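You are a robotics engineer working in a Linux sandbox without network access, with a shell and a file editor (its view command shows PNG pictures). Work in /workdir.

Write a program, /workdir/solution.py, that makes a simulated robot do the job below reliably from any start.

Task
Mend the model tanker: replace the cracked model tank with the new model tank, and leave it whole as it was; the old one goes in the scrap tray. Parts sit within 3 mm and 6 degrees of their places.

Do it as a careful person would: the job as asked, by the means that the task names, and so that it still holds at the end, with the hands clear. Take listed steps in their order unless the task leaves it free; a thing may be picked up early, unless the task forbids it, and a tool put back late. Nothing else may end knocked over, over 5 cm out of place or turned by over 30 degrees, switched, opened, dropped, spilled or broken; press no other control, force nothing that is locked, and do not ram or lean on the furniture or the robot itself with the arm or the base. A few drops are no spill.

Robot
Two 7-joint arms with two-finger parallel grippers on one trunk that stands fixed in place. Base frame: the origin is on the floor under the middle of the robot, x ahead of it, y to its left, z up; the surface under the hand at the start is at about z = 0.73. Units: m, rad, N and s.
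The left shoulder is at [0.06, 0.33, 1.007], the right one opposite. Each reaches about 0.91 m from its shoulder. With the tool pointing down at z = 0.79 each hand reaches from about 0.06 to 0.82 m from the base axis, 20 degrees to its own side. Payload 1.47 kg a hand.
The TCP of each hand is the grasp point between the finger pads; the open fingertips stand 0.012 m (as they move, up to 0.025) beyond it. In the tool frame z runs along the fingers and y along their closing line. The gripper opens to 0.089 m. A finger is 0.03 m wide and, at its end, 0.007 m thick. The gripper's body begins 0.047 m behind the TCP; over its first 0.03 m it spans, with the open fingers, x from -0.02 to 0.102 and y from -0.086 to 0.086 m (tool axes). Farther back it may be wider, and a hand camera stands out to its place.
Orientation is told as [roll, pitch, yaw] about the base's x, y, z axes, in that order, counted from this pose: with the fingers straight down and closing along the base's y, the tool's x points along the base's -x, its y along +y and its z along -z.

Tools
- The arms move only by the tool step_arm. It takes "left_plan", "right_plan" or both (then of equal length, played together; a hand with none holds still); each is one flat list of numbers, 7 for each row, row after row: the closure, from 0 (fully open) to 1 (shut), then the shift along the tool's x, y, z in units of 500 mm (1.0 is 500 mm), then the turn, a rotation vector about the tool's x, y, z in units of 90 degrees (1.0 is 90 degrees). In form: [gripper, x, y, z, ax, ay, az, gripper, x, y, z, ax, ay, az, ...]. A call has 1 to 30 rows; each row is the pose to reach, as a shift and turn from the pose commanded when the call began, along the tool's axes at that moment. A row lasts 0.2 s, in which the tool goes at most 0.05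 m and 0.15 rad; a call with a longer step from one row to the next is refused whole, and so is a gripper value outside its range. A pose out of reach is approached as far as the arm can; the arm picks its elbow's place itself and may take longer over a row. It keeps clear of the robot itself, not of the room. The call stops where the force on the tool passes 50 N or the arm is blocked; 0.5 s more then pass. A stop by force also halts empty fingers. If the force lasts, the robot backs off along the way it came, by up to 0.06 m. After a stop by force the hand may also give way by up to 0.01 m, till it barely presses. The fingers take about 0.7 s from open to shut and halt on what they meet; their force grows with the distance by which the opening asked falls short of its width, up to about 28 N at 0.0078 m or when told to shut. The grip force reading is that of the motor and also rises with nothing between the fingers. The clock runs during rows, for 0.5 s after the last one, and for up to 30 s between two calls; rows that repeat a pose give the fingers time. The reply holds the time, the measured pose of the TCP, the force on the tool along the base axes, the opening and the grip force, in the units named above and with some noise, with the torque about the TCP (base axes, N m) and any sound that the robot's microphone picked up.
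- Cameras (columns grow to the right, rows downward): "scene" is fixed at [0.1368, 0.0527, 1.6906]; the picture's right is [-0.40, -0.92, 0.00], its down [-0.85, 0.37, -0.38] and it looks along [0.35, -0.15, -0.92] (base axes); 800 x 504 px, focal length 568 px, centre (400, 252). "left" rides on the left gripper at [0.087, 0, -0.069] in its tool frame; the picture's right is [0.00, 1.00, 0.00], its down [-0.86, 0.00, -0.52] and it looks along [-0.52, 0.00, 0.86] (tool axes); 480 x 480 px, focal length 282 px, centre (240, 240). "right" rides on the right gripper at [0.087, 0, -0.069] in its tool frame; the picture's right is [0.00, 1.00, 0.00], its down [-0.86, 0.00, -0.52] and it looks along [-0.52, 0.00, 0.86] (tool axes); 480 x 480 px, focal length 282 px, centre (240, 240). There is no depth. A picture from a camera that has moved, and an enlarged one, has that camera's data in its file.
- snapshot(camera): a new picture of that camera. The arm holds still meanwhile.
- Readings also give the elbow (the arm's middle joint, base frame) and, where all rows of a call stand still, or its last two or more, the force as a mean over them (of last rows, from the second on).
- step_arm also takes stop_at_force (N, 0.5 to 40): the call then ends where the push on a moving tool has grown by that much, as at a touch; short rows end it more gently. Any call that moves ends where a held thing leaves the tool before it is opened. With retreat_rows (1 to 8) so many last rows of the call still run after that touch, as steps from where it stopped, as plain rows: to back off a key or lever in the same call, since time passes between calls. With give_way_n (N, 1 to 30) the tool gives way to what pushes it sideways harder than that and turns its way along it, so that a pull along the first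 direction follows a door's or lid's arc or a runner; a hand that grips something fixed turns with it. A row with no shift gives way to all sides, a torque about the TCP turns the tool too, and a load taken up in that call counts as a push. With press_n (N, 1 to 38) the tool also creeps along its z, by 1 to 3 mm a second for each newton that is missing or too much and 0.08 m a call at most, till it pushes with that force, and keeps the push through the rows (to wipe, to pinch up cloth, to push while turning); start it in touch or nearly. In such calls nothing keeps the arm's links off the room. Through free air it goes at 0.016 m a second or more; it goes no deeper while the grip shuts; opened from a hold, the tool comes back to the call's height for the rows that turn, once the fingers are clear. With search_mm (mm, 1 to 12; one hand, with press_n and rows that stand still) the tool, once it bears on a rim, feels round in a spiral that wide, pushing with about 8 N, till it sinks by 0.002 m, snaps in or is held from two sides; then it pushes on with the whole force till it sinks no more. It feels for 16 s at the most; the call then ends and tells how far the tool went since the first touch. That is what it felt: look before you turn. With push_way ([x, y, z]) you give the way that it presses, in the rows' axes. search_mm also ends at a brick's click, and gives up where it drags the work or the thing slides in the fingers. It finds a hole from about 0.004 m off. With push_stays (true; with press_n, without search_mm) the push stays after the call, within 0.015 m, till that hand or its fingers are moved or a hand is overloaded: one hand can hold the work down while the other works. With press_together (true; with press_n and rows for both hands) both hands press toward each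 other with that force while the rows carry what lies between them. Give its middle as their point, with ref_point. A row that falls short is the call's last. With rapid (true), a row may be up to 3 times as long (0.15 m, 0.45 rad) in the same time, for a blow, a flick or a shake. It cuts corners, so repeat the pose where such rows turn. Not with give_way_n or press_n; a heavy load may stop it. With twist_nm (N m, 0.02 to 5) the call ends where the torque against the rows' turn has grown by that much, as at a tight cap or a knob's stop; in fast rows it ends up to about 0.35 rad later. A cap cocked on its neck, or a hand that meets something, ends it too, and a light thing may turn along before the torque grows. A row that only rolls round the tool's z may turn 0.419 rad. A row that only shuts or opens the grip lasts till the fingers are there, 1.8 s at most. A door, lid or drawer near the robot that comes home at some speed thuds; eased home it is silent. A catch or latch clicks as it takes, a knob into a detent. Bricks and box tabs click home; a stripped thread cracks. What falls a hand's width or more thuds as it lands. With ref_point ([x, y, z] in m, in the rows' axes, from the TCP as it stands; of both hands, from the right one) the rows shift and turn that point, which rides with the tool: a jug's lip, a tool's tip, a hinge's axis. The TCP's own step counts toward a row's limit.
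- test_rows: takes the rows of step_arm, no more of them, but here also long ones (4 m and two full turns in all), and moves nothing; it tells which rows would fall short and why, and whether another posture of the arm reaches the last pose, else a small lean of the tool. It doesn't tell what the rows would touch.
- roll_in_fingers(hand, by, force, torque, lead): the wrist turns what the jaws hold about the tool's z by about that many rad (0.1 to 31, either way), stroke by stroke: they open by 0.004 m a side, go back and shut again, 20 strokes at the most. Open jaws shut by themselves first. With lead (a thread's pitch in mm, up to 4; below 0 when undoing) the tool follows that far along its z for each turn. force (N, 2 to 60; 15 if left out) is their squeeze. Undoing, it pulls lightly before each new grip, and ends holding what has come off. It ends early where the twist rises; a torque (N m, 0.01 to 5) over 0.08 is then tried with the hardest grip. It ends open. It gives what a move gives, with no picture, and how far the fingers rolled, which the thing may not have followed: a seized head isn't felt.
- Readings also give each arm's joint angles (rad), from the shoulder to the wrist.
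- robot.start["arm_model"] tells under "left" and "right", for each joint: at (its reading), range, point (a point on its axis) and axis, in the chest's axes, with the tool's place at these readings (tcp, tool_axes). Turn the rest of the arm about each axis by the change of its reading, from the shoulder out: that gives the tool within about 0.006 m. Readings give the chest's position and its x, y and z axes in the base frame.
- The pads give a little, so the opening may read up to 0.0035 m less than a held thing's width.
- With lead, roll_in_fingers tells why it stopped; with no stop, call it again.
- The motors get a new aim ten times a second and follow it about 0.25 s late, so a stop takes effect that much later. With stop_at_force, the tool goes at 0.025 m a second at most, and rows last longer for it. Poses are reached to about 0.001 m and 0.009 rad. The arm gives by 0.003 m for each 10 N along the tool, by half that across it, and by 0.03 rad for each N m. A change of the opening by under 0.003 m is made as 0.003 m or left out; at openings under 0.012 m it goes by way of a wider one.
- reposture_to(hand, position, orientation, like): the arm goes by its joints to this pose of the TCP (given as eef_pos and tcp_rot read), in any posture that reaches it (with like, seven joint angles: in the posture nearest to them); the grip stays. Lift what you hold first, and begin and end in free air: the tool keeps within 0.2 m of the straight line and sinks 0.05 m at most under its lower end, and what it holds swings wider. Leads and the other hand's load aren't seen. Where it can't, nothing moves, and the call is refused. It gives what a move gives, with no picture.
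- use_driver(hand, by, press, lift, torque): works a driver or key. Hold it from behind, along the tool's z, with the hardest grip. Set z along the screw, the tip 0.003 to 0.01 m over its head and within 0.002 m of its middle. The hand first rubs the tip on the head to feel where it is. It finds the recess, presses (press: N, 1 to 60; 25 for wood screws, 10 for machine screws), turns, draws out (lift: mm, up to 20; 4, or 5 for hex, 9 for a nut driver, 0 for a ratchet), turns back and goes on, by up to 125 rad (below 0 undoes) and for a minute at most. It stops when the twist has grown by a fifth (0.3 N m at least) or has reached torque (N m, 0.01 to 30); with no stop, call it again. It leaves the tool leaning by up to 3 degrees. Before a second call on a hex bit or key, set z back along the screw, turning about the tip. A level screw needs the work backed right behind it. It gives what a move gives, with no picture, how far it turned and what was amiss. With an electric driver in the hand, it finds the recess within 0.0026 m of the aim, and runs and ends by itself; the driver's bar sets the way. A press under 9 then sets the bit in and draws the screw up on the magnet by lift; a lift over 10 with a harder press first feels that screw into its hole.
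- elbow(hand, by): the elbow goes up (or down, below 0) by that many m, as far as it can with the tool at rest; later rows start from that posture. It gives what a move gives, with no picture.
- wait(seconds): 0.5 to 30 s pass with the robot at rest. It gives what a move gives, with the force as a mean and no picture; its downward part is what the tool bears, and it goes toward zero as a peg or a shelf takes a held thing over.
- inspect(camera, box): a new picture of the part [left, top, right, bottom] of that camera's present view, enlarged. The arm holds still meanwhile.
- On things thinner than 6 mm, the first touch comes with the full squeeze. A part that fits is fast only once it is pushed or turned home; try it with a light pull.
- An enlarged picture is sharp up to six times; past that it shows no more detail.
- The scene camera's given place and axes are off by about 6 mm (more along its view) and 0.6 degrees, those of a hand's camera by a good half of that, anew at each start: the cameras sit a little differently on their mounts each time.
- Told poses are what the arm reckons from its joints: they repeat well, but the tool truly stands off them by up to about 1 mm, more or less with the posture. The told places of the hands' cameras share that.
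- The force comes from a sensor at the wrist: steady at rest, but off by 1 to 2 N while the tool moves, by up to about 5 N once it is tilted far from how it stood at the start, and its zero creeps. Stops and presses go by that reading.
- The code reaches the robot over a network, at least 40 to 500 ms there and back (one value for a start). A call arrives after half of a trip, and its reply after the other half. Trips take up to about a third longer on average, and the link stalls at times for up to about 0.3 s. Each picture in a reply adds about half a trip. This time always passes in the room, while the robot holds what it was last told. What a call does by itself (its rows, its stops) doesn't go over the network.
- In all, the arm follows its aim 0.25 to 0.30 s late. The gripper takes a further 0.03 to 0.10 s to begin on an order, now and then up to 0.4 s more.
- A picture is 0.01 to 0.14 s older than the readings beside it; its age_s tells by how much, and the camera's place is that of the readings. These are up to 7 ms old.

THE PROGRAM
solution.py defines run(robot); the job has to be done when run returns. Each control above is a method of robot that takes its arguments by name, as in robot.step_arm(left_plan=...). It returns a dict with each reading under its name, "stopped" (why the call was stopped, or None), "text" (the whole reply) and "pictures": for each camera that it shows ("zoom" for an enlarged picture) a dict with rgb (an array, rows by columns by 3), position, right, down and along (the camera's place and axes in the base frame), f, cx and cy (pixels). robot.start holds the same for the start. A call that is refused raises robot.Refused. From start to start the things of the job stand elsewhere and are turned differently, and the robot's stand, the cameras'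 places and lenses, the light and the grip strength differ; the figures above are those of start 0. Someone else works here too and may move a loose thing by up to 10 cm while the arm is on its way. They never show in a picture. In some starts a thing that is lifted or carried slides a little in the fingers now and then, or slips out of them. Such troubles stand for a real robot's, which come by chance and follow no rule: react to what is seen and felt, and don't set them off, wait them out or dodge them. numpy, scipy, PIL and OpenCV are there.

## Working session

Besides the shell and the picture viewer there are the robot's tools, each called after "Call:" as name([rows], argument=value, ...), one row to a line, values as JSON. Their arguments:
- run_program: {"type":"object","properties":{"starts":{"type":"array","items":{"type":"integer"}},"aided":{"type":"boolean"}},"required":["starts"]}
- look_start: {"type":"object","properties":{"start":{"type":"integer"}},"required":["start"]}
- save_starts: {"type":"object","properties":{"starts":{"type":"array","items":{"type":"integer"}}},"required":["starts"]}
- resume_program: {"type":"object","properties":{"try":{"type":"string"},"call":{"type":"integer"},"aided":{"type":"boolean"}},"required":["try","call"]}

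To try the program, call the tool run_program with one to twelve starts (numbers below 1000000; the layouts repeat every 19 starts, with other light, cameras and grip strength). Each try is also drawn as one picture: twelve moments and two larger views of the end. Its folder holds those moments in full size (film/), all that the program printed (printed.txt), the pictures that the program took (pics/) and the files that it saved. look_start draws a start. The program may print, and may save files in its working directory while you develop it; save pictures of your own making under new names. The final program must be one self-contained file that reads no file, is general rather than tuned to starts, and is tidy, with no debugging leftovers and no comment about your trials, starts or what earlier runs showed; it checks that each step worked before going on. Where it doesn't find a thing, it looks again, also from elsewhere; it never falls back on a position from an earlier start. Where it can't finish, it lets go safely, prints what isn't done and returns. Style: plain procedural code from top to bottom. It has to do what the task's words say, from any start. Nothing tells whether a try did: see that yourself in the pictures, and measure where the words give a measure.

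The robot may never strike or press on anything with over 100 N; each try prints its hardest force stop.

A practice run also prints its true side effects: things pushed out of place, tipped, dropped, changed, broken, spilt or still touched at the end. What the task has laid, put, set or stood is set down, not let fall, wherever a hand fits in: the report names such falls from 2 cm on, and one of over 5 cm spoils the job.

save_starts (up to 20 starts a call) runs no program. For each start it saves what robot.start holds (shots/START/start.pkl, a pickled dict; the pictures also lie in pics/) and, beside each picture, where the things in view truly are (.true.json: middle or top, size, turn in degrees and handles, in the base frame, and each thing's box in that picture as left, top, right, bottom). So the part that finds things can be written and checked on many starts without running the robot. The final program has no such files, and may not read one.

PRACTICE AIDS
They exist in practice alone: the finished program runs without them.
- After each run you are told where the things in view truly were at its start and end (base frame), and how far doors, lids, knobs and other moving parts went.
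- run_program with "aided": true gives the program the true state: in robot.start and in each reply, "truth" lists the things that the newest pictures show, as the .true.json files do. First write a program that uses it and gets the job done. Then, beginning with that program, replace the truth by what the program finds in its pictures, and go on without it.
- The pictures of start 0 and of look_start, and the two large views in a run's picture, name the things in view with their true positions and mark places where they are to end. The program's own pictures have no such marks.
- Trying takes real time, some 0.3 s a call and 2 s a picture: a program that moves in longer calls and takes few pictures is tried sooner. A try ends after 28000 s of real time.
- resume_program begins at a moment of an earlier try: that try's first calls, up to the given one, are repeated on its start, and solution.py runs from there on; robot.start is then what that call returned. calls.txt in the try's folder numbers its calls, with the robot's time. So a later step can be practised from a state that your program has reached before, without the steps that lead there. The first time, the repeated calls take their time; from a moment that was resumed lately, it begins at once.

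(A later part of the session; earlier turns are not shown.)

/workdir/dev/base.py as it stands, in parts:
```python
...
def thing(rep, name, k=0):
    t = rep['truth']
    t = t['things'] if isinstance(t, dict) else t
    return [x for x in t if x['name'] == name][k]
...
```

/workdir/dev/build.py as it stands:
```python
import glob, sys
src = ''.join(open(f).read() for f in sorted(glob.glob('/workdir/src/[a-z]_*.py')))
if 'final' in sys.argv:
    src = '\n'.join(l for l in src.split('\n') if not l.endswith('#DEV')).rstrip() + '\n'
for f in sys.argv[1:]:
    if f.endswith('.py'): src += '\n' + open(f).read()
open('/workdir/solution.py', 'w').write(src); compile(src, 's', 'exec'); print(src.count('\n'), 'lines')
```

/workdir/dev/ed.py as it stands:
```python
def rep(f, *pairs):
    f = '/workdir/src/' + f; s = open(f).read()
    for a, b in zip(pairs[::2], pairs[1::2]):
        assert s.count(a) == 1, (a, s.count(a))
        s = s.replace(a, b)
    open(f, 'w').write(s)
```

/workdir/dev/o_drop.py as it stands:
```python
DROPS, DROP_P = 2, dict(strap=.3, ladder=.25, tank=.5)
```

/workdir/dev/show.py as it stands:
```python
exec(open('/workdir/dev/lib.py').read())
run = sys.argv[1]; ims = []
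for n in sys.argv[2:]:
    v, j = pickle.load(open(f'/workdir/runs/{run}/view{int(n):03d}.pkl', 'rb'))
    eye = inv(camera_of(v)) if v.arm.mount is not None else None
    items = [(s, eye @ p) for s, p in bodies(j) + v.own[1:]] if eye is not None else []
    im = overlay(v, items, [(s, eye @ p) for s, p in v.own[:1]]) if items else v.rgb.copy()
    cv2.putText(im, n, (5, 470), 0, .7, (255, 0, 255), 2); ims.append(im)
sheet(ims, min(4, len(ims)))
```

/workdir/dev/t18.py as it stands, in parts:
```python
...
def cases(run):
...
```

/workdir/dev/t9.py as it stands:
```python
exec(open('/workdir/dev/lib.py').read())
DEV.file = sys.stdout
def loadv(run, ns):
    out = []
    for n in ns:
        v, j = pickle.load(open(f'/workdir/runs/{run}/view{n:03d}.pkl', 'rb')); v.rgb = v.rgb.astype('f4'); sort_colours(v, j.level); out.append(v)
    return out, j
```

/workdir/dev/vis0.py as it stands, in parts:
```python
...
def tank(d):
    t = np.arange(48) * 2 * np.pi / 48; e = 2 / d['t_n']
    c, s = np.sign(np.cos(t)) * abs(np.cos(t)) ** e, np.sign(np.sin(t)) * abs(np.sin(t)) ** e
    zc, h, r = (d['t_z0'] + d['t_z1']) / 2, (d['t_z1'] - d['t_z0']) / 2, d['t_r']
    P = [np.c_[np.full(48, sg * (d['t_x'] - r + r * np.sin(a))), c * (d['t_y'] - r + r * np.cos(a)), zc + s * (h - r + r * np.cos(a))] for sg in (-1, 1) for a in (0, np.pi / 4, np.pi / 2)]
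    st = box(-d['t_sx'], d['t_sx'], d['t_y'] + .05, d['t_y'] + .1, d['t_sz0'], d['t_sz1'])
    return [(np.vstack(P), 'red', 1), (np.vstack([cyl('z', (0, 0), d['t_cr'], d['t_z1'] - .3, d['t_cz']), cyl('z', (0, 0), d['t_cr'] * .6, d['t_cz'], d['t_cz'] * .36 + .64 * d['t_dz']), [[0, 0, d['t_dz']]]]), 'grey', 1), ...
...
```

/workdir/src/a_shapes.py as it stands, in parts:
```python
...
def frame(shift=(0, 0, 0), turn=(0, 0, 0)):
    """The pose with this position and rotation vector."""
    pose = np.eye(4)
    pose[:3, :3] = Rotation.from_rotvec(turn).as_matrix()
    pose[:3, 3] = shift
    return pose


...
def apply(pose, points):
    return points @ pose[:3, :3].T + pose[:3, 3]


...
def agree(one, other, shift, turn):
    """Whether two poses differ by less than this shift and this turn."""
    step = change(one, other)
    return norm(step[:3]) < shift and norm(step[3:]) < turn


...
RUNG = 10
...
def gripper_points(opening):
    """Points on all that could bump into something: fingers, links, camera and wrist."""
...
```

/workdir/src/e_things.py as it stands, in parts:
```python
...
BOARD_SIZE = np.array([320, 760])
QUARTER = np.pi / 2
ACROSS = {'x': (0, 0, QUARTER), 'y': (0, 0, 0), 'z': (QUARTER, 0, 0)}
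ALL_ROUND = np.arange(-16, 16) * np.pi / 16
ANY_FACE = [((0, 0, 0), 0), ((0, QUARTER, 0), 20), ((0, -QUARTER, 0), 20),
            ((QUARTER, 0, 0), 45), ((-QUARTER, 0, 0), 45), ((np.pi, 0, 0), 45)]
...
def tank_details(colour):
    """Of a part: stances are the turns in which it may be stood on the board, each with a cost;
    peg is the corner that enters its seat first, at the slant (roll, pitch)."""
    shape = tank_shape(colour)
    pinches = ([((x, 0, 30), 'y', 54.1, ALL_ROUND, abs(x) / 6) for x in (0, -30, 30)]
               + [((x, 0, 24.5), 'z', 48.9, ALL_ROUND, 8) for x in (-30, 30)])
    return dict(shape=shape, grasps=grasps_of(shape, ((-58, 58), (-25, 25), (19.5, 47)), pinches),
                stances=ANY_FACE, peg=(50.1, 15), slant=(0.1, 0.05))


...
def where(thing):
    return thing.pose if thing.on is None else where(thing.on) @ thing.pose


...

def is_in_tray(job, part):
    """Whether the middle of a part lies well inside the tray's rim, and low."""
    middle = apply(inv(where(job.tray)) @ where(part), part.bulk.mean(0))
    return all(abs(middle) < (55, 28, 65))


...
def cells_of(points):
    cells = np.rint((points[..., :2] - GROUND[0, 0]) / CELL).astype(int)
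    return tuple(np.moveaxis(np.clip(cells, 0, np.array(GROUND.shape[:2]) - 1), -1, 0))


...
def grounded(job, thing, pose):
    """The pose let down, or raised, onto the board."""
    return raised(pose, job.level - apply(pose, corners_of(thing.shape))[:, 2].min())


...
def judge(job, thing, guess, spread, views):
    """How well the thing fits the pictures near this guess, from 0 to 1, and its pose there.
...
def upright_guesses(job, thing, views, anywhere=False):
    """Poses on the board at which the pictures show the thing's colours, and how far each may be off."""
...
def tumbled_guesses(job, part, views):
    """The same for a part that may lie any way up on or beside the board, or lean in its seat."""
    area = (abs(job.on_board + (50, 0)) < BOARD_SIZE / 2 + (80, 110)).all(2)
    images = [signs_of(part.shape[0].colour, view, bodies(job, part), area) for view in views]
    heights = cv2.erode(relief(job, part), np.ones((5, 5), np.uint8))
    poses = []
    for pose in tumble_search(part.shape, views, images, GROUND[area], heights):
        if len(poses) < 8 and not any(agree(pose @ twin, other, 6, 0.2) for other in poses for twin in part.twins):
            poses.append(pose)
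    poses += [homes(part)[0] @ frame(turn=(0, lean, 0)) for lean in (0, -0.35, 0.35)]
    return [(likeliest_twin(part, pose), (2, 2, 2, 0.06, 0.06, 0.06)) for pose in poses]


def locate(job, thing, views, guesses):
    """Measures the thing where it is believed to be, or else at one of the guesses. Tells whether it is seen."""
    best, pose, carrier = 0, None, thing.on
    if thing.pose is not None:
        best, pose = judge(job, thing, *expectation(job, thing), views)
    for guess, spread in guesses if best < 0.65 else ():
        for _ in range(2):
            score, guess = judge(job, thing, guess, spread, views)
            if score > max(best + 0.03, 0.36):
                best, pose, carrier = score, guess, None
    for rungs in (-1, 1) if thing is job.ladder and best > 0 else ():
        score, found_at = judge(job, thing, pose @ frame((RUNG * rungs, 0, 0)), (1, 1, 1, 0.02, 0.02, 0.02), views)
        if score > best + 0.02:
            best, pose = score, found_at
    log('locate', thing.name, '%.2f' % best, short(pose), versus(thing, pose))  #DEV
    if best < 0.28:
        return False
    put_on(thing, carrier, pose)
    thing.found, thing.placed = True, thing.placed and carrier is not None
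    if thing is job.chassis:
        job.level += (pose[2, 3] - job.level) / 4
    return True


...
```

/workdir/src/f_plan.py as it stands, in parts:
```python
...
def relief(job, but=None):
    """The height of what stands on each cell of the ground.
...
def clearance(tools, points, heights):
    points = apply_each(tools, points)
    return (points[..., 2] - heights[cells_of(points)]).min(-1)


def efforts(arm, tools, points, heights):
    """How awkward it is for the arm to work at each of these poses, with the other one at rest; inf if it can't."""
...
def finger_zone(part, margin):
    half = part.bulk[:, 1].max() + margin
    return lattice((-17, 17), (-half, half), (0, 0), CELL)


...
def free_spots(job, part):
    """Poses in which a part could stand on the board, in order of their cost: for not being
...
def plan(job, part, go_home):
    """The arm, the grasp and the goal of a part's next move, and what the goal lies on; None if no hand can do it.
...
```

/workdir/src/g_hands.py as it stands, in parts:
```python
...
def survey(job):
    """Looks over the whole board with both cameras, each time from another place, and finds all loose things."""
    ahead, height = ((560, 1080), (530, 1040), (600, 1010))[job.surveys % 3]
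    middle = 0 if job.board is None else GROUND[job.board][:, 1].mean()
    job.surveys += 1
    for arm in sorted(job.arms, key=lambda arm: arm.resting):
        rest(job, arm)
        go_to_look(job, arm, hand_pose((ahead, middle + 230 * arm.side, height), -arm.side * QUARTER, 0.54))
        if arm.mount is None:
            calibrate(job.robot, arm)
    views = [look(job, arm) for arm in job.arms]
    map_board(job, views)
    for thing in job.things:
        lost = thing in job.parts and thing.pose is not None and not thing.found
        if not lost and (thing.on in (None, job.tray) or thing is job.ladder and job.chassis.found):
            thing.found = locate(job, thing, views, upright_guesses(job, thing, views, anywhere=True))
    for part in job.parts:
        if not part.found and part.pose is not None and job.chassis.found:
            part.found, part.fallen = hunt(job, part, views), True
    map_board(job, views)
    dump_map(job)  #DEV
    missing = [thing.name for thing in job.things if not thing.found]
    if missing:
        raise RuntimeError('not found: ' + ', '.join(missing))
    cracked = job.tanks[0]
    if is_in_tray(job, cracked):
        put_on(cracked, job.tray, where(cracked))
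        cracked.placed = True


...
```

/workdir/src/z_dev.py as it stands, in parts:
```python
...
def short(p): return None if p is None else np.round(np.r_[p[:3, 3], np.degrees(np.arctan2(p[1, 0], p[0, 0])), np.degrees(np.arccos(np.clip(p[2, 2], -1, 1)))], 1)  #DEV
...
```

View /workdir/v/a.png

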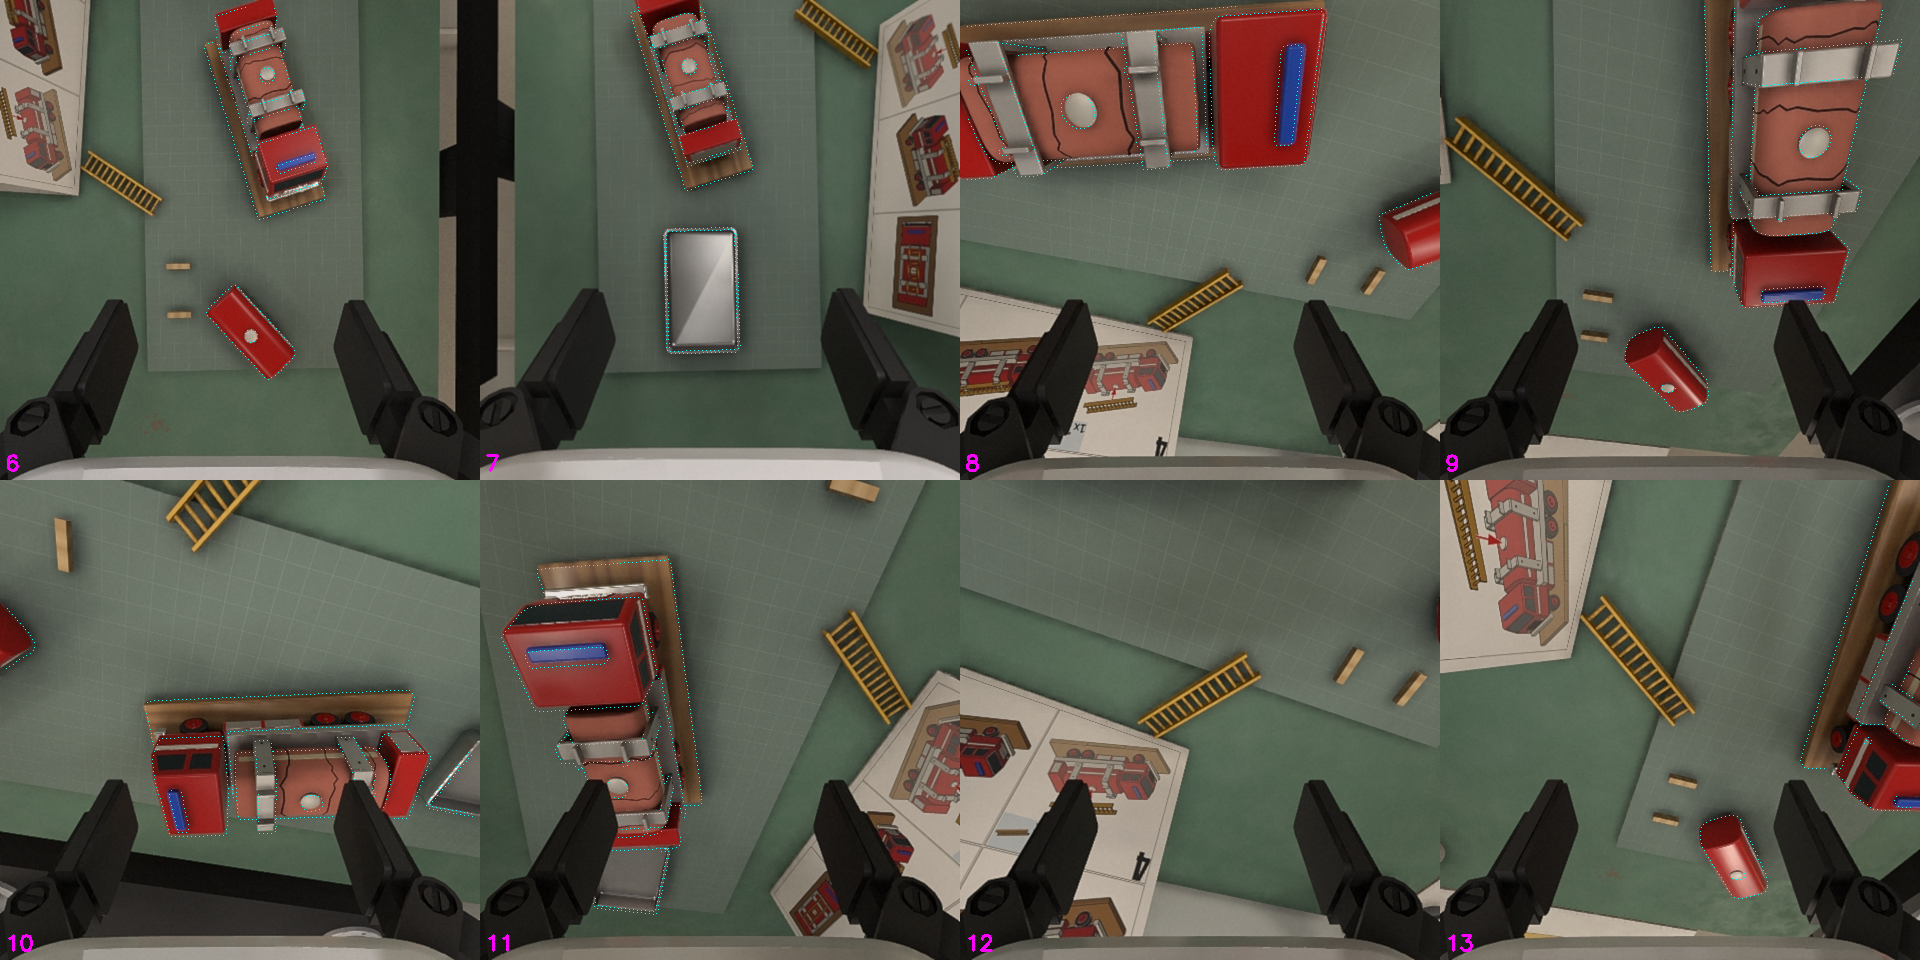

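```bash
cd /workdir && cat > /tmp/e.py <<'E'
exec(open('dev/ed.py').read())
rep('e_things.py',
"ACROSS = {'x': (0, 0, QUARTER), 'y': (0, 0, 0), 'z': (QUARTER, 0, 0)}\n",
"""KEEL = 0.9
ACROSS = {'x': (0, 0, QUARTER), 'y': (0, 0, 0), 'z': (QUARTER, 0, 0), 'y+z': (KEEL, 0, 0), 'y-z': (-KEEL, 0, 0)}
""",
'''    peg is the corner that enters its seat first, at the slant (roll, pitch)."""''',
'''    peg is the corner that enters its seat first, at the slant (roll, pitch).

    A tank can also rest keeled over on the edge of its foot; stood less aslant, it sinks upright.
    """''',
'''               + [((x, 0, 24.5), 'z', 48.9, ALL_ROUND, 8) for x in (-30, 30)])
''',
'''               + [((x, 0, 24.5), 'z', 48.9, ALL_ROUND, 8) for x in (-30, 30)]
               + [((0, y, 26.4), axis, 58.6, ALL_ROUND[13:20], 8) for y, axis in ((-1.1, 'y+z'), (1.1, 'y-z'))])
''',
"stances=ANY_FACE, peg=(50.1, 15)", "stances=ANY_FACE + [((0.42, 0, 0), 10), ((-0.42, 0, 0), 10)], peg=(50.1, 15)",
'''def is_in_tray(job, part):
    """Whether the middle of a part lies well inside the tray's rim, and low."""
    middle = apply(inv(where(job.tray)) @ where(part), part.bulk.mean(0))
    return all(abs(middle) < (55, 28, 65))
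''',
'''def is_in_tray(job, tank, height=36):
    """Whether a tank's middle lies well inside the tray's rim and under this height, as it does on the tray's floor."""
    middle = apply(inv(where(job.tray)) @ where(tank), tank.bulk.mean(0))
    return all(abs(middle) < (55, 28, height))
''',
"(abs(job.on_board + (50, 0)) < BOARD_SIZE / 2 + (80, 110))", "(abs(job.on_board + (30, 0)) < BOARD_SIZE / 2 + (100, 110))",
'''def locate(job, thing, views, guesses):''',
'''def mix_ups(job, thing, pose):
    """Poses that are easily taken for this one, each with a handicap: the ladder's
    a rung along, and those of a tank on the board when it is rolled over."""
    if thing is job.ladder:
        return [(pose @ frame((RUNG * rungs, 0, 0)), 0.02) for rungs in (-1, 1)]
    if thing not in job.tanks or abs(pose[2, 0]) > 0.1 or pose[2, 3] > job.level + 40:
        return []
    middle = thing.bulk.mean(0)
    level = frame(apply(pose, middle), (0, 0, np.arctan2(pose[1, 0], pose[0, 0])))
    rolls = [grounded(job, thing, level @ frame(turn=(roll, 0, 0)) @ frame(-middle))
             for roll in (0, KEEL, -KEEL, QUARTER, -QUARTER, np.pi)]
    return [(rolled, 0.12 * (rolled is not rolls[0])) for rolled in rolls if not agree(pose, rolled, 20, 0.3)]


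def locate(job, thing, views, guesses):''',
'''    for rungs in (-1, 1) if thing is job.ladder and best > 0 else ():
        score, found_at = judge(job, thing, pose @ frame((RUNG * rungs, 0, 0)), (1, 1, 1, 0.02, 0.02, 0.02), views)
        if score > best + 0.02:
            best, pose = score, found_at
''',
'''    for guess, handicap in mix_ups(job, thing, pose) if best > 0 else ():
        score, guess = judge(job, thing, guess, (1, 2, 2, 0.02, 0.02, 0.02), views)
        if score - handicap > best:
            best, pose = score - handicap, guess
''')
rep('g_hands.py',
"    if is_in_tray(job, cracked):\n",
"    if is_in_tray(job, cracked) or is_in_tray(job, cracked, 65) and (job.surveys > 5 or not plan(job, cracked, True)):\n")
E
python /tmp/e.py; python dev/build.py
cat > dev/t19.py <<'E'
exec(open('/workdir/dev/t18.py').read().split('def one')[0])
def one(c):
    run, ns, p, s0, tilt = c
    vs, job = loadv(run, ns); part = job.tanks[1]
    part.pose = frame(p[:3], (0, 0, np.radians(p[3]))); part.on = None
    ok = locate(job, part, vs, upright_guesses(job, part, vs))
    return '%s %s s0 %.2f tilt %s | %s' % (run, ns, s0, tilt, short(part.pose))
cs = cases('031_start38')[:24] + [c for k in range(20, 32) for c in cases('026_start%d' % k)]
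with Pool(2) as p:
    for o in p.imap(one, cs): print(o)
E
export OMP_NUM_THREADS=1 OPENBLAS_NUM_THREADS=1; python dev/t19.py
```

```text
1696 lines
031_start38 [2, 3] s0 0.93 tilt 0 | [498.6 225.4 738.7 -35.1   0. ]
031_start38 [20] s0 0.58 tilt 52 | [531.3 275.7 739.  -35.4   0. ]
031_start38 [21] s0 0.46 tilt 51 | [526.9 271.  749.  -35.8  51.5]
031_start38 [22] s0 0.59 tilt 51 | [526.6 270.7 749.3 -35.8  52.1]
031_start38 [23, 24] s0 0.65 tilt 51 | [526.4 269.8 750.2 -35.9  52. ]
031_start38 [25] s0 0.47 tilt 51 | [527.  271.2 749.7 -35.7  51.7]
031_start38 [26, 27] s0 0.60 tilt 51 | [527.  269.4 750.3 -35.8  51.9]
031_start38 [28] s0 0.33 tilt 51 | [526.9 271.5 749.4 -35.7  52. ]
031_start38 [29, 30] s0 0.63 tilt 51 | [526.1 270.9 749.6 -35.1  52. ]
031_start38 [31] s0 0.62 tilt 51 | [539.8 288.3 735.9 -35.1   0. ]
031_start38 [32, 33] s0 0.66 tilt 51 | [527.2 270.7 749.9 -35.3  52. ]
031_start38 [34] s0 0.50 tilt 51 | [527.5 272.4 749.5 -35.4  51.6]
031_start38 [35, 36] s0 0.61 tilt 51 | [527.9 270.8 750.2 -35.4  51.9]
031_start38 [37] s0 0.56 tilt 51 | [527.5 272.1 749.4 -35.5  51.9]
031_start38 [38, 39] s0 0.67 tilt 51 | [526.  271.7 749.4 -35.4  52. ]
031_start38 [40] s0 0.29 tilt 51 | [528.3 272.2 749.9 -35.3  51.6]
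031_start38 [41, 42] s0 0.65 tilt 51 | [527.1 272.  749.7 -36.   52. ]
031_start38 [43] s0 0.60 tilt 51 | [540.4 289.5 735.8 -36.    0. ]
031_start38 [44, 45] s0 0.59 tilt 51 | [527.7 271.7 750.2 -36.4  51.8]
031_start38 [46] s0 0.47 tilt 51 | [527.  273.3 748.9 -36.4  51.6]
031_start38 [47] s0 0.30 tilt 51 | [526.9 273.3 749.1 -36.3  51.6]
031_start38 [48, 49] s0 0.69 tilt 51 | [526.7 272.8 749.3 -36.   51.9]
031_start38 [50] s0 0.34 tilt 51 | [526.8 273.8 748.9 -35.9  51.6]
031_start38 [51, 52] s0 0.68 tilt 50 | [527.5 272.8 749.7 -36.   51.9]
026_start20 [2, 3] s0 0.85 tilt 0 | [ 651.9  233.5  738.8 -124.1    0. ]
026_start20 [21] s0 0.90 tilt 0 | [ 652.2  233.9  737.9 -124.     0. ]
026_start21 [2, 3] s0 0.90 tilt 0 | [ 586.6  313.9  738.7 -105.1    0. ]
026_start21 [20] s0 0.78 tilt 0 | [ 587.7  315.3  739.1 -105.2    0. ]
026_start22 [2, 3] s0 0.71 tilt 0 | [ 598.9  154.6  739.3 -132.7    0. ]
026_start22 [20] s0 0.80 tilt 0 | [ 600.1  155.5  738.4 -133.2    0. ]
026_start23 [2, 3] s0 0.73 tilt 0 | [489.4 173.1 740.  -19.5   0. ]
026_start23 [20] s0 0.86 tilt 5 | [533.8 219.2 737.3 -16.3   0. ]
026_start23 [21] s0 0.86 tilt 0 | [552.  233.8 738.1 -17.3   0. ]
026_start23 [22] s0 0.87 tilt 0 | [551.8 233.9 738.1 -17.4   0. ]
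026_start24 [2, 3] s0 0.68 tilt 0 | [579.4 -38.1 740.1 164.2   0. ]
026_start24 [20] s0 0.92 tilt 0 | [580.8 -39.2 738.  163.9   0. ]
026_start25 [2, 3] s0 0.73 tilt 2 | [721.7 214.7 738.8 160.5   0. ]
026_start25 [20] s0 0.77 tilt 1 | [722.8 215.8 738.5 160.6   0. ]
026_start26 [2, 3] s0 0.78 tilt 0 | [697.9 193.  739.5 -15.8   0. ]
026_start26 [21] s0 0.86 tilt 0 | [698.9 193.8 739.  -15.9   0. ]
026_start27 [2, 3] s0 0.77 tilt 0 | [578.1 125.1 739.   32.    0. ]
026_start27 [20] s0 0.90 tilt 0 | [578.8 125.3 737.2  31.9   0. ]
026_start28 [2, 3] s0 0.83 tilt 0 | [ 497.2  212.7  739.1 -117.8    0. ]
026_start28 [20] s0 0.85 tilt 0 | [ 497.1  213.5  738.  -117.9    0. ]
026_start29 [2, 3] s0 0.79 tilt 0 | [457.4 227.2 739.  -52.5   0. ]
026_start29 [20] s0 0.87 tilt 0 | [457.5 229.  738.5 -52.5   0. ]
026_start30 [2, 3] s0 0.79 tilt 0 | [ 534.   319.6  739.  -114.9    0. ]
026_start30 [20] s0 0.91 tilt 0 | [ 534.4  320.5  738.2 -115.     0. ]multiprocessing.pool.RemoteTraceback: 
"""
Traceback (most recent call last):
  File "/workdir/dev/t19.py", line 6, in one
    ok = locate(job, part, vs, upright_guesses(job, part, vs))
  File "src", line 956, in locate
  File "src", line 920, in upright_guesses
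TypeError: 'NoneType' object is not subscriptable
"""

The above exception was the direct cause of the following exception:

Traceback (most recent call last):
  File "/workdir/dev/t19.py", line 10, in <module>
    for o in p.imap(one, cs): print(o)
             ~~~~~~^^^^^^^^^
TypeError: 'NoneType' object is not subscriptable
```

```bash
cd /workdir && python dev/build.py dev/o_drop.py
```

```text
1698 lines
```

Call:
run_program(starts=[38,35,36], aided=true)

```text
start 38: the program ran to its end; ended at 936 s after 421 calls; force stops 0; side effects: none; picture: runs/032_start38/film.png
truly, at the start (base frame, m): model tanker chassis middle [0.42, 0.02, 0.79], turned -87.0 degrees; new model tank middle [0.499, 0.227, 0.765], turned -35.0 degrees; tanker ladder middle [0.421, 0.002, 0.842], turned -87.0 degrees; model tank strap middle [0.419, 0.038, 0.814], turned -87.0 degrees; model tank strap middle [0.423, -0.034, 0.814], turned -87.0 degrees; cracked model tank middle [0.421, 0.002, 0.81], turned -87.0 degrees; scrap tin top [0.486, -0.278, 0.743], turned -91.0 degrees; scrap tray middle [0.486, -0.278, 0.751], turned -91.0 degrees; tanker project board middle [0.501, -0.019, 0.739], turned -91.0 degrees
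truly, at the end (base frame, m): model tanker chassis middle [0.419, 0.02, 0.79], turned -87.0 degrees; new model tank middle [0.421, 0.002, 0.81], turned 93.0 degrees; tanker ladder middle [0.421, 0.002, 0.842], turned -86.0 degrees; model tank strap middle [0.418, 0.038, 0.814], turned -87.0 degrees; model tank strap middle [0.423, -0.034, 0.814], turned -87.0 degrees; cracked model tank middle [0.485, -0.279, 0.769], turned 89.0 degrees; scrap tin top [0.486, -0.278, 0.743], turned -91.0 degrees; scrap tray middle [0.486, -0.278, 0.751], turned -91.0 degrees; tanker project board middle [0.501, -0.019, 0.739], turned -91.0 degrees; tanker leaflet middle [0.85, -0.056, 0.863], turned -91.0 degrees
Trouble: the new tank slipped out of the fingers
Trouble: the new tank does not keep its place
Trouble: the rear strap slipped out of the fingers
The tanker is mended.

start 35: the program ran to its end; ended at 875 s after 390 calls; force stops 0; side effects: none; picture: runs/032_start35/film.png
truly, at the start (base frame, m): model tanker chassis middle [0.491, -0.029, 0.79], turned -72.0 degrees; new model tank middle [0.513, 0.266, 0.765], turned 133.0 degrees; tanker ladder middle [0.497, -0.046, 0.842], turned -72.0 degrees; model tank strap middle [0.486, -0.011, 0.814], turned -72.0 degrees; model tank strap middle [0.508, -0.08, 0.814], turned -72.0 degrees; cracked model tank middle [0.497, -0.046, 0.81], turned -72.0 degrees; scrap tin top [0.507, -0.307, 0.743], turned -89.0 degrees; scrap tray middle [0.507, -0.307, 0.751], turned -89.0 degrees; tanker project board middle [0.511, -0.047, 0.739], turned -89.0 degrees
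truly, at the end (base frame, m): model tanker chassis middle [0.491, -0.026, 0.79], turned -72.0 degrees; new model tank middle [0.498, -0.043, 0.81], turned 108.0 degrees; tanker ladder middle [0.498, -0.043, 0.842], turned -72.0 degrees; model tank strap middle [0.486, -0.009, 0.814], turned -72.0 degrees; model tank strap middle [0.509, -0.077, 0.814], turned -72.0 degrees; cracked model tank middle [0.51, -0.313, 0.769], turned 92.0 degrees; scrap tin top [0.508, -0.313, 0.743], turned -89.0 degrees; scrap tray middle [0.508, -0.313, 0.751], turned -89.0 degrees; tanker leaflet middle [0.849, -0.139, 0.863], turned -93.0 degrees; tanker project board middle [0.511, -0.047, 0.739], turned -89.0 degrees
Trouble: the ladder slipped out of the fingers
Trouble: the cracked tank slipped out of the fingers
Trouble: the cracked tank does not keep its place
Trouble: the fingers met something above the cracked tank
The tanker is mended.

start 36: the program ran to its end; ended at 911 s after 352 calls; force stops 0; side effects: none; picture: runs/032_start36/film.png
truly, at the start (base frame, m): model tanker chassis middle [0.661, -0.024, 0.79], turned -74.0 degrees; new model tank middle [0.693, 0.217, 0.765], turned 155.0 degrees; tanker ladder middle [0.666, -0.041, 0.842], turned -74.0 degrees; model tank strap middle [0.656, -0.007, 0.814], turned -74.0 degrees; model tank strap middle [0.676, -0.076, 0.814], turned -74.0 degrees; cracked model tank middle [0.666, -0.041, 0.81], turned -74.0 degrees; scrap tin top [0.682, -0.262, 0.743], turned -84.0 degrees; tanker project board middle [0.664, -0.002, 0.739], turned -84.0 degrees; scrap tray middle [0.682, -0.262, 0.751], turned -84.0 degrees
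truly, at the end (base frame, m): model tanker chassis middle [0.661, -0.025, 0.79], turned -74.0 degrees; new model tank middle [0.666, -0.042, 0.81], turned 106.0 degrees; tanker ladder middle [0.666, -0.042, 0.842], turned -74.0 degrees; model tank strap middle [0.656, -0.008, 0.814], turned -74.0 degrees; model tank strap middle [0.676, -0.077, 0.814], turned -75.0 degrees; cracked model tank middle [0.682, -0.264, 0.769], turned 97.0 degrees; scrap tin top [0.682, -0.262, 0.743], turned -84.0 degrees; scrap tray middle [0.682, -0.262, 0.751], turned -84.0 degrees; tanker project board middle [0.664, -0.002, 0.739], turned -84.0 degrees
Trouble: the cracked tank slipped out of the fingers
Trouble: the ladder slipped out of the fingers
The tanker is mended.
```

```bash
cd /workdir && dev/sum.sh 032 | cut -c1-330
```

```text
== 032_start35

 17.9 ladder False L.0 L.0 !! the ladder slipped out of the fingers 
 124.9 ladder False R.0 R.0 st-1.9 pk 
 170.3 rear strap False R.0 <pop> p4.5:-0.7 p9:-0.4 R.0 st-1.5 pk 
 203.4 front strap False L.0 <pop> p4.5:-0.5 p9:0.2 L.0 st-1.1 pk 
 235.4 cracked tank True R.0 R.0 !! the cracked tank slipped out of the fingers 
 302.5 cracked tank True 
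 302.5 push cracked tank right [ 604.1 -168.4 786.6 15. 180. ] [-50.23 -13.46 0. ] dragged [-50.61 -13.56 0.51] F [0.5, -0.2, -0.1] 
 350.2 push cracked tank right [ 561.6 -195.3 786.9 -90. 180. ] [-52. 0. 0.] dragged [-51.48 0.05 -0.28] F [0.5, -0.4, -0.3] 
 391.3 push cracked tank right [ 489.8 -251.1 786.4 45. 180. ] [-36.77 36.77 0. ] dragged [-24. 22.65 0.91] F [-0.9, 0.0, 1.2] 
 427.3 push cracked tank right [ 494.5 -246.2 786.2 45. 180. ] [-36.77 36.77 0. ] dragged [-24.94 24.49 0.94] F [-1.5, -0.7, 3.2] 
 468.1 push cracked tank right [ 344.5 -173.6 790.2 90. 151.4] [42. 0. 0.] dragged [42.2 0.06 0.5 ] F [0.3, -0.6, -0.6] !! the cracked tank does not keep its place 
 546.1 cracked tank True R.9w54c5 !! the fingers met something above the cracked tank 
 580.0 cracked tank True R.9w54c5 R.9w54c5 st-0.6 pk 
 616.9 cracked tank True R.0 R.0 st-1.9 OK 0.2 -1.8 -1.5 
 650.6 new tank True L.0 L.0 d5.1 d-0.9 OK 0.7 0.3 -1.8 
 701.5 front strap True L.0 L.0 d0.8 <snap> P20.4 OK -0.1 0.1 0.1 
 758.5 rear strap True R.0 R.0 d0.3 <snap> P18.6 OK -0.2 0.1 -0.0 
 816.3 ladder True R.0 R.0 d-0.2 OK -0.2 0.6 -0.2 END
== 032_start36

 20.8 ladder False R.0 R.0 st-1.4 pk 
 67.3 rear strap False R.0 <pop> p4.5:-0.2 p9:-0.2 R.0 HOLD[-0.3, -0.0, -5.0, 0.0, -0.4, -0.0] st-0.9 pk 
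 107.5 front strap False L.2 <pop> p4.5:-0.4 p9:0.0 HOLD[-2.7, -0.0, -1.4, -0.0, 1.3, 0.0] L.1 HOLD[0.4, -0.1, -6.1, -0.0, -0.9, 0.0] st-0.8 {front s0.49} pk 
 154.7 cracked tank True R.0 R.0 !! the cracked tank slipped out of the fingers 
 233.2 new tank True L.2 L.2 d-0.2 OK 0.2 0.5 -0.6 
 299.3 front strap True L.2 {front s0.49} L.1 d0.5 <snap> P15.6 OK -0.2 0.0 -0.2 
 371.3 rear strap True R.0 R.0 d0.9 <snap> P19.6 OK 0.2 -0.1 0.5 
 446.8 ladder True R.2 R.2 !! the ladder slipped out of the fingers {cracked s0.25} R.2w49c8 
 599.1 cracked tank True R.2w49c8 R.2w49c8 st-0.7 pk 
 664.0 cracked tank True L.5w49c8 {cracked s0.00} L.0 L.0 st0.1 pk 
 715.2 ladder False 
 715.2 push ladder right [568.1 30.6 763.9 180. 180. ] [ 0. -42. 0.] dragged [ 0.27 -42.28 -0.38] F [-0.4, 0.4, 0.4] R.0 R.0 st-0.3 pk 
 811.4 cracked tank True R.2 R.2 st0.1 OK -1.4 0.5 -0.9 
 845.6 ladder True R.0 R.0 d-0.7 OK -0.1 0.1 -0.0 END
== 032_start38
{chassis s0.45} 
 17.9 ladder False L.0 HOLD[0.4, -0.1, -2.1, -0.0, -0.2, 0.2] L.0 st-1.2 pk 
 66.7 rear strap False R.0 <pop> p4.5:0.1 p9:0.0 R.0 st-1.3 pk 
 100.9 front strap False L.0 <pop> p4.5:-0.2 p9:0.1 L.0 st0.1 pk 
 133.8 cracked tank True R.0 R.0 st1.1 OK -3.0 0.1 0.3 
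 170.3 new tank True L.0 HOLD[-0.6, -0.0, -6.4, 0.0, 0.0, 0.0] L.0 !! the new tank slipped out of the fingers 
 262.2 new tank True 
 262.2 push new tank left [587. 196.8 774.7 -30. 180. ] [-45.03 26. 0. ] dragged [-45.02 26.62 0.23] F [0.2, -0.3, -0.8] 
 300.3 push new tank left [462.2 339.5 786.4 15. 180. ] [ 10.87 -40.57 0. ] dragged [ 11.21 -40.83 0.1 ] F [-0.2, 0.5, -0.6] 
 339.4 push new tank left [442. 215.8 786.8 -45. 180. ] [29.7 29.7 0. ] dragged [29.35 30.17 0.4 ] F [-0.3, -0.3, -0.5] 
 380.1 push new tank left [471.6 338.7 786.9 15. 180. ] [ 10.87 -40.57 0. ] dragged [ 10.87 -40.64 -0.1 ] F [-0.6, 0.1, -0.4] 
 422.2 push new tank left [441.7 209.2 774.7 45. 180. ] [36.77 36.77 0. ] dragged [36.7 37.31 -0.22] F [-0.5, -0.4, -0.7] !! the new tank does not keep its place 
 490.2 new tank True L.5w49c8 HOLD[0.9, -2.3, 0.2, -0.0, -0.1, 2.0] L.6w49c8 st0.9 pk 
 531.1 new tank True R.9 R.9 HOLD[0.9, -0.0, 0.3, -0.0, -2.9, -0.0] d-0.1 OK -0.3 -0.3 0.4 
 588.8 front strap True R.0 R.0 d0.8 <snap> P22.3 OK 0.1 -0.1 0.2 
 643.4 rear strap True R.0 R.0 !! the rear strap slipped out of the fingers {rear s0.40} 
 734.9 rear strap True R.0w62c6 R.0w62c6 st-0.8 pk 
 779.7 rear strap True L.5 {rear s0.45} L.5 st1.7 pk 
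 814.2 rear strap True L.0 L.0 d0.9 <snap> P30.2 OK 0.4 -0.1 0.8 
 872.7 ladder True L.0 L.0 d0.4 OK 0.5 0.4 0.4 END
```

```bash
cd /workdir && grep "locate new tank\|view\|==== " runs/032_start38/log.txt | awk '$1>=255 && $1<=495' | cut -c1-150 | grep -B1 "locate\|====" | grep -v "^--" | head -40;  grep "locate cracked tank\|view\|==== " runs/032_start35/log.txt | awk '$1>=295 && $1<=590' | cut -c1-150 | grep -B1 "locate\|====" | grep -v "^--" | head -40
```

```text
 262.2 view 31 c124
 262.2 locate new tank 0.86 [501.  225.1 748.1 -38.2  51. ] ERR [ 0.8 -0.6 -1.1] yaw -0.2 tilt 51
 262.2 ==== new tank True
 262.2 ==== push new tank left [587.  196.8 774.7 -30.  180. ] [-45.03  26.     0.  ]
 300.3 view 35 c137
 300.3 locate new tank 0.82 [468.8 252.  748.1 -36.7  51.7] ERR [ 1.3 -0.2 -1.4] yaw 0.3 tilt 51
 300.3 ==== push new tank left [462.2 339.5 786.4  15.  180. ] [ 10.87 -40.57   0.  ]
 339.4 view 39 c152
 339.4 locate new tank 0.88 [466.2 232.5 748.8 -23.6  52.5] ERR [ 0.6 -0.  -1. ] yaw 0.4 tilt 51
 339.4 ==== push new tank left [442.  215.8 786.8 -45.  180. ] [29.7 29.7  0. ]
 380.1 view 43 c165
 380.1 locate new tank 0.89 [478.3 256.9 748.8 -28.2  52.4] ERR [ 0.3 -0.4 -0.9] yaw -0.2 tilt 51
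 380.1 ==== push new tank left [471.6 338.7 786.9  15.  180. ] [ 10.87 -40.57   0.  ]
 422.2 view 47 c178
 422.2 locate new tank 0.89 [477.3 234.1 748.7 -16.7  52.5] ERR [ 0.3 -0.6 -1.1] yaw 0.3 tilt 51
 422.2 ==== push new tank left [441.7 209.2 774.7  45.  180. ] [36.77 36.77  0.  ]
 464.4 view 51 c192
 464.4 locate new tank 0.82 [487.9 258.7 762.9 -18.2  87.8] ERR [ 0.3  0.  -2.1] yaw -0.2 tilt 88
 490.2 view 53 c198
 490.2 locate new tank 0.84 [487.2 256.9 765.4 -18.2  90. ] ERR [-0.4 -1.7 -0.6] yaw -0.2 tilt 88
 490.2 ==== new tank True
 302.5 view 35 c135
 302.5 locate cracked tank 0.75 [ 520.9 -212.3  750.6 -176.6   55.1] ERR [-0.2  0.6 -1.1] yaw 0.4 tilt 55
 302.5 ==== cracked tank True
 302.5 ==== push cracked tank right [ 604.1 -168.4  786.6   15.   180. ] [-50.23 -13.46   0.  ]
 350.2 view 39 c148
 350.2 locate cracked tank 0.72 [ 478.4 -216.8  752.  -178.1   58.1] ERR [-0.4 -0.1 -0.9] yaw -0.1 tilt 60
 350.2 ==== push cracked tank right [ 561.6 -195.3  786.9  -90.   180. ] [-52.   0.   0.]
 391.3 view 43 c164
 391.3 locate cracked tank 0.83 [ 436.7 -217.5  752.  -179.4   59.3] ERR [ 0.5  0.4 -1.4] yaw -0.4 tilt 60
 391.3 ==== push cracked tank right [ 489.8 -251.1  786.4   45.   180. ] [-36.77  36.77   0.  ]
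 427.3 view 47 c177
 427.3 locate cracked tank 0.81 [ 430.3 -203.7  748.6  168.7   50.6] ERR [ 0.4  0.5 -0.5] yaw -0.3 tilt 50
 427.3 ==== push cracked tank right [ 494.5 -246.2  786.2   45.   180. ] [-36.77  36.77   0.  ]
 468.1 view 51 c190
 468.1 locate cracked tank 0.82 [ 415.3 -192.   749.   160.    51.7] ERR [ 0.5  0.7 -0.4] yaw 0.0 tilt 51
 468.1 ==== push cracked tank right [ 344.5 -173.6  790.2   90.   151.4] [42.  0.  0.]
 519.5 view 55 c206
 519.5 locate cracked tank 0.83 [ 459.2 -194.7  747.1  152.2   33.4] ERR [ 0.5  0.6 -0.6] yaw 0.2 tilt 33
 546.1 view 57 c212
 546.1 locate cracked tank 0.60 [ 459.4 -195.   749.   152.4   33. ] ERR [0.6 0.1 1.4] yaw 0.4 tilt 33
 546.1 ==== cracked tank True
 559.0 view 58 c215
 559.0 locate cracked tank 0.91 [ 459.4 -195.7  747.4  152.3   33.2] ERR [ 0.6 -0.4 -0.2] yaw 0.3 tilt 33
 580.0 view 60 c225
 580.0 locate cracked tank 0.61 [ 460.4 -194.7  749.1  152.3   33.3] ERR [ 0.7 -0.5  1.4] yaw 0.3 tilt 34
 580.0 ==== cracked tank True
```

```bash
cd /workdir && python dev/build.py && cat > /tmp/q.py <<'E'
exec(open('/workdir/dev/t9.py').read())
vs, job = loadv('032_start38', [32])
part = job.tanks[1]; arm = job.arms[0]
print(short(part.pose), len(part.grasps))
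h = relief(job, part)
for g in part.grasps:
    if g.width > 58:
        t = where(part) @ g.tool
        if t[2, 2] > -.98: continue
        pts = gripper_points(g.opening); o = []
        for r in (.42, -.42):
            s = grounded(job, part, frame(turn=(r, 0, 0))) @ g.tool
            p = apply(s, pts); o.append((round(s[2, 2], 2), round(p[:, 2].min() - job.level, 1), pts[p[:, 2].argmin()].round()))
        print(g.cost, t[2, 2].round(2), clearance(t, pts, h).round(1), efforts(arm, t[None], pts, h), o)
E
python /tmp/q.py
```

```text
1696 lines
[465.  246.4 748.3 -38.2  51. ] 624
8 -0.98 18.2 [4.55] [(np.float64(-0.24), np.float64(-35.1), array([ 12., -80., -38.])), (np.float64(-0.87), np.float64(3.0), array([ 16., -45.,  17.]))]
13 -0.98 15.5 [4.55] [(np.float64(-0.24), np.float64(-31.0), array([ 12., -75., -36.])), (np.float64(-0.87), np.float64(2.8), array([ 16., -40.,  19.]))]
18 -0.98 19.4 [4.54] [(np.float64(-0.24), np.float64(-30.0), array([ 12., -75., -36.])), (np.float64(-0.87), np.float64(6.3), array([ 16., -40.,  19.]))]
8 -1.0 20.2 [inf] [(np.float64(-0.25), np.float64(-36.0), array([-12., -80., -38.])), (np.float64(-0.89), np.float64(4.0), array([-16., -45.,  17.]))]
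13 -1.0 17.4 [inf] [(np.float64(-0.25), np.float64(-31.8), array([-12., -75., -36.])), (np.float64(-0.89), np.float64(3.9), array([-16., -40.,  19.]))]
18 -1.0 21.4 [inf] [(np.float64(-0.25), np.float64(-30.8), array([-12., -75., -36.])), (np.float64(-0.89), np.float64(7.4), array([-16., -40.,  19.]))]
8 -0.98 18.3 [inf] [(np.float64(-0.24), np.float64(-35.1), array([-12., -80., -38.])), (np.float64(-0.87), np.float64(3.0), array([-16., -45.,  17.]))]
13 -0.98 15.6 [inf] [(np.float64(-0.24), np.float64(-31.0), array([-12., -75., -36.])), (np.float64(-0.87), np.float64(2.8), array([-16., -40.,  19.]))]
18 -0.98 19.5 [inf] [(np.float64(-0.24), np.float64(-30.0), array([-12., -75., -36.])), (np.float64(-0.87), np.float64(6.3), array([-16., -40.,  19.]))]
8 -0.98 18.3 [0.45] [(np.float64(-0.24), np.float64(-35.1), array([ 12.,  80., -38.])), (np.float64(-0.87), np.float64(3.0), array([16., 45., 17.]))]
13 -0.98 15.6 [0.45] [(np.float64(-0.24), np.float64(-31.0), array([ 12.,  75., -36.])), (np.float64(-0.87), np.float64(2.8), array([16., 40., 19.]))]
18 -0.98 19.5 [0.45] [(np.float64(-0.24), np.float64(-30.0), array([ 12.,  75., -36.])), (np.float64(-0.87), np.float64(6.3), array([16., 40., 19.]))]
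8 -1.0 20.2 [0.31] [(np.float64(-0.25), np.float64(-36.0), array([-12.,  80., -38.])), (np.float64(-0.89), np.float64(4.0), array([-16.,  45.,  17.]))]
13 -1.0 17.4 [0.31] [(np.float64(-0.25), np.float64(-31.8), array([-12.,  75., -36.])), (np.float64(-0.89), np.float64(3.9), array([-16.,  40.,  19.]))]
18 -1.0 21.4 [0.28] [(np.float64(-0.25), np.float64(-30.8), array([-12.,  75., -36.])), (np.float64(-0.89), np.float64(7.4), array([-16.,  40.,  19.]))]
8 -0.98 18.2 [4.55] [(np.float64(-0.24), np.float64(-35.1), array([-12.,  80., -38.])), (np.float64(-0.87), np.float64(3.0), array([-16.,  45.,  17.]))]
13 -0.98 15.5 [4.55] [(np.float64(-0.24), np.float64(-31.0), array([-12.,  75., -36.])), (np.float64(-0.87), np.float64(2.8), array([-16.,  40.,  19.]))]
18 -0.98 19.4 [4.54] [(np.float64(-0.24), np.float64(-30.0), array([-12.,  75., -36.])), (np.float64(-0.87), np.float64(6.3), array([-16.,  40.,  19.]))]
```

```bash
cd /workdir && cat > /tmp/q.py <<'E'
exec(open('/workdir/dev/t9.py').read())
vs, job = loadv('032_start38', [32])
part = job.tanks[1]; arm = job.arms[0]
print(part.stances, job.failures)
print(plan(job, part, True) is None)
sp = free_spots(job, part)
from collections import Counter
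print(Counter(round(short(p)[4]) for c, p in sp))
E
python /tmp/q.py; python dev/show.py 032_start38 30 31 32 33; grep -v judge runs/032_start38/log.txt | awk '$1>=261 && $1<=264' | cut -c1-200; ls runs/032_start38/map*
```

```text
[((0, 0, 0), 0), ((0, 1.5707963267948966, 0), 20), ((0, -1.5707963267948966, 0), 20), ((1.5707963267948966, 0, 0), 45), ((-1.5707963267948966, 0, 0), 45), ((3.141592653589793, 0, 0), 45), ((0.42, 0, 0), 10), ((-0.42, 0, 0), 10)] []
True
Counter({90: 94, 24: 8})
 262.2       c123 left [499.2 226.3 919.1] off [-0.8  0.3  0.4] F [-0.3, -0.4, -0.2] open 88.8 elb 0.318 q3 -0.04  
 262.2 view 31 c124
 262.2    merits [0.99 0.96 0.95 0.95 0.94 0.9  0.87 0.87 0.86 0.86]
 262.2 locate new tank 0.86 [501.  225.1 748.1 -38.2  51. ] ERR [ 0.8 -0.6 -1.1] yaw -0.2 tilt 51
 262.2 board 0.68 [504. -18.] -1.0
 262.2 ==== new tank True
 262.2 ==== push new tank left [587.  196.8 774.7 -30.  180. ] [-45.03  26.     0.  ]
runs/032_start38/map1.png
runs/032_start38/map2.png
runs/032_start38/map3.png
runs/032_start38/map4.png
runs/032_start38/map5.png
```

```bash
cd /workdir && cat >> /tmp/q.py <<'E'
free = job.free & (relief(job, part) < job.level + 1)
f2 = free.copy()
for other in job.parts:
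    if other is not part and other.found and other.on is None:
        f2[cells_of(apply(other.pose, finger_zone(other, 35)))] = False
m1 = cv2.imread('/workdir/runs/032_start38/map1.png', 0)
ims = [m1] + [(x * 150 + job.board * 80).astype('u1')[::-1, ::-1] for x in (job.free, free, f2)]
cv2.imwrite('v/a.png', cv2.resize(np.vstack([np.hstack(ims[:2]), np.hstack(ims[2:])]), None, fx=2.5, fy=2.5, interpolation=0))
E
python /tmp/q.py
```

```text
[((0, 0, 0), 0), ((0, 1.5707963267948966, 0), 20), ((0, -1.5707963267948966, 0), 20), ((1.5707963267948966, 0, 0), 45), ((-1.5707963267948966, 0, 0), 45), ((3.141592653589793, 0, 0), 45), ((0.42, 0, 0), 10), ((-0.42, 0, 0), 10)] []
True
Counter({90: 94, 24: 8})
```

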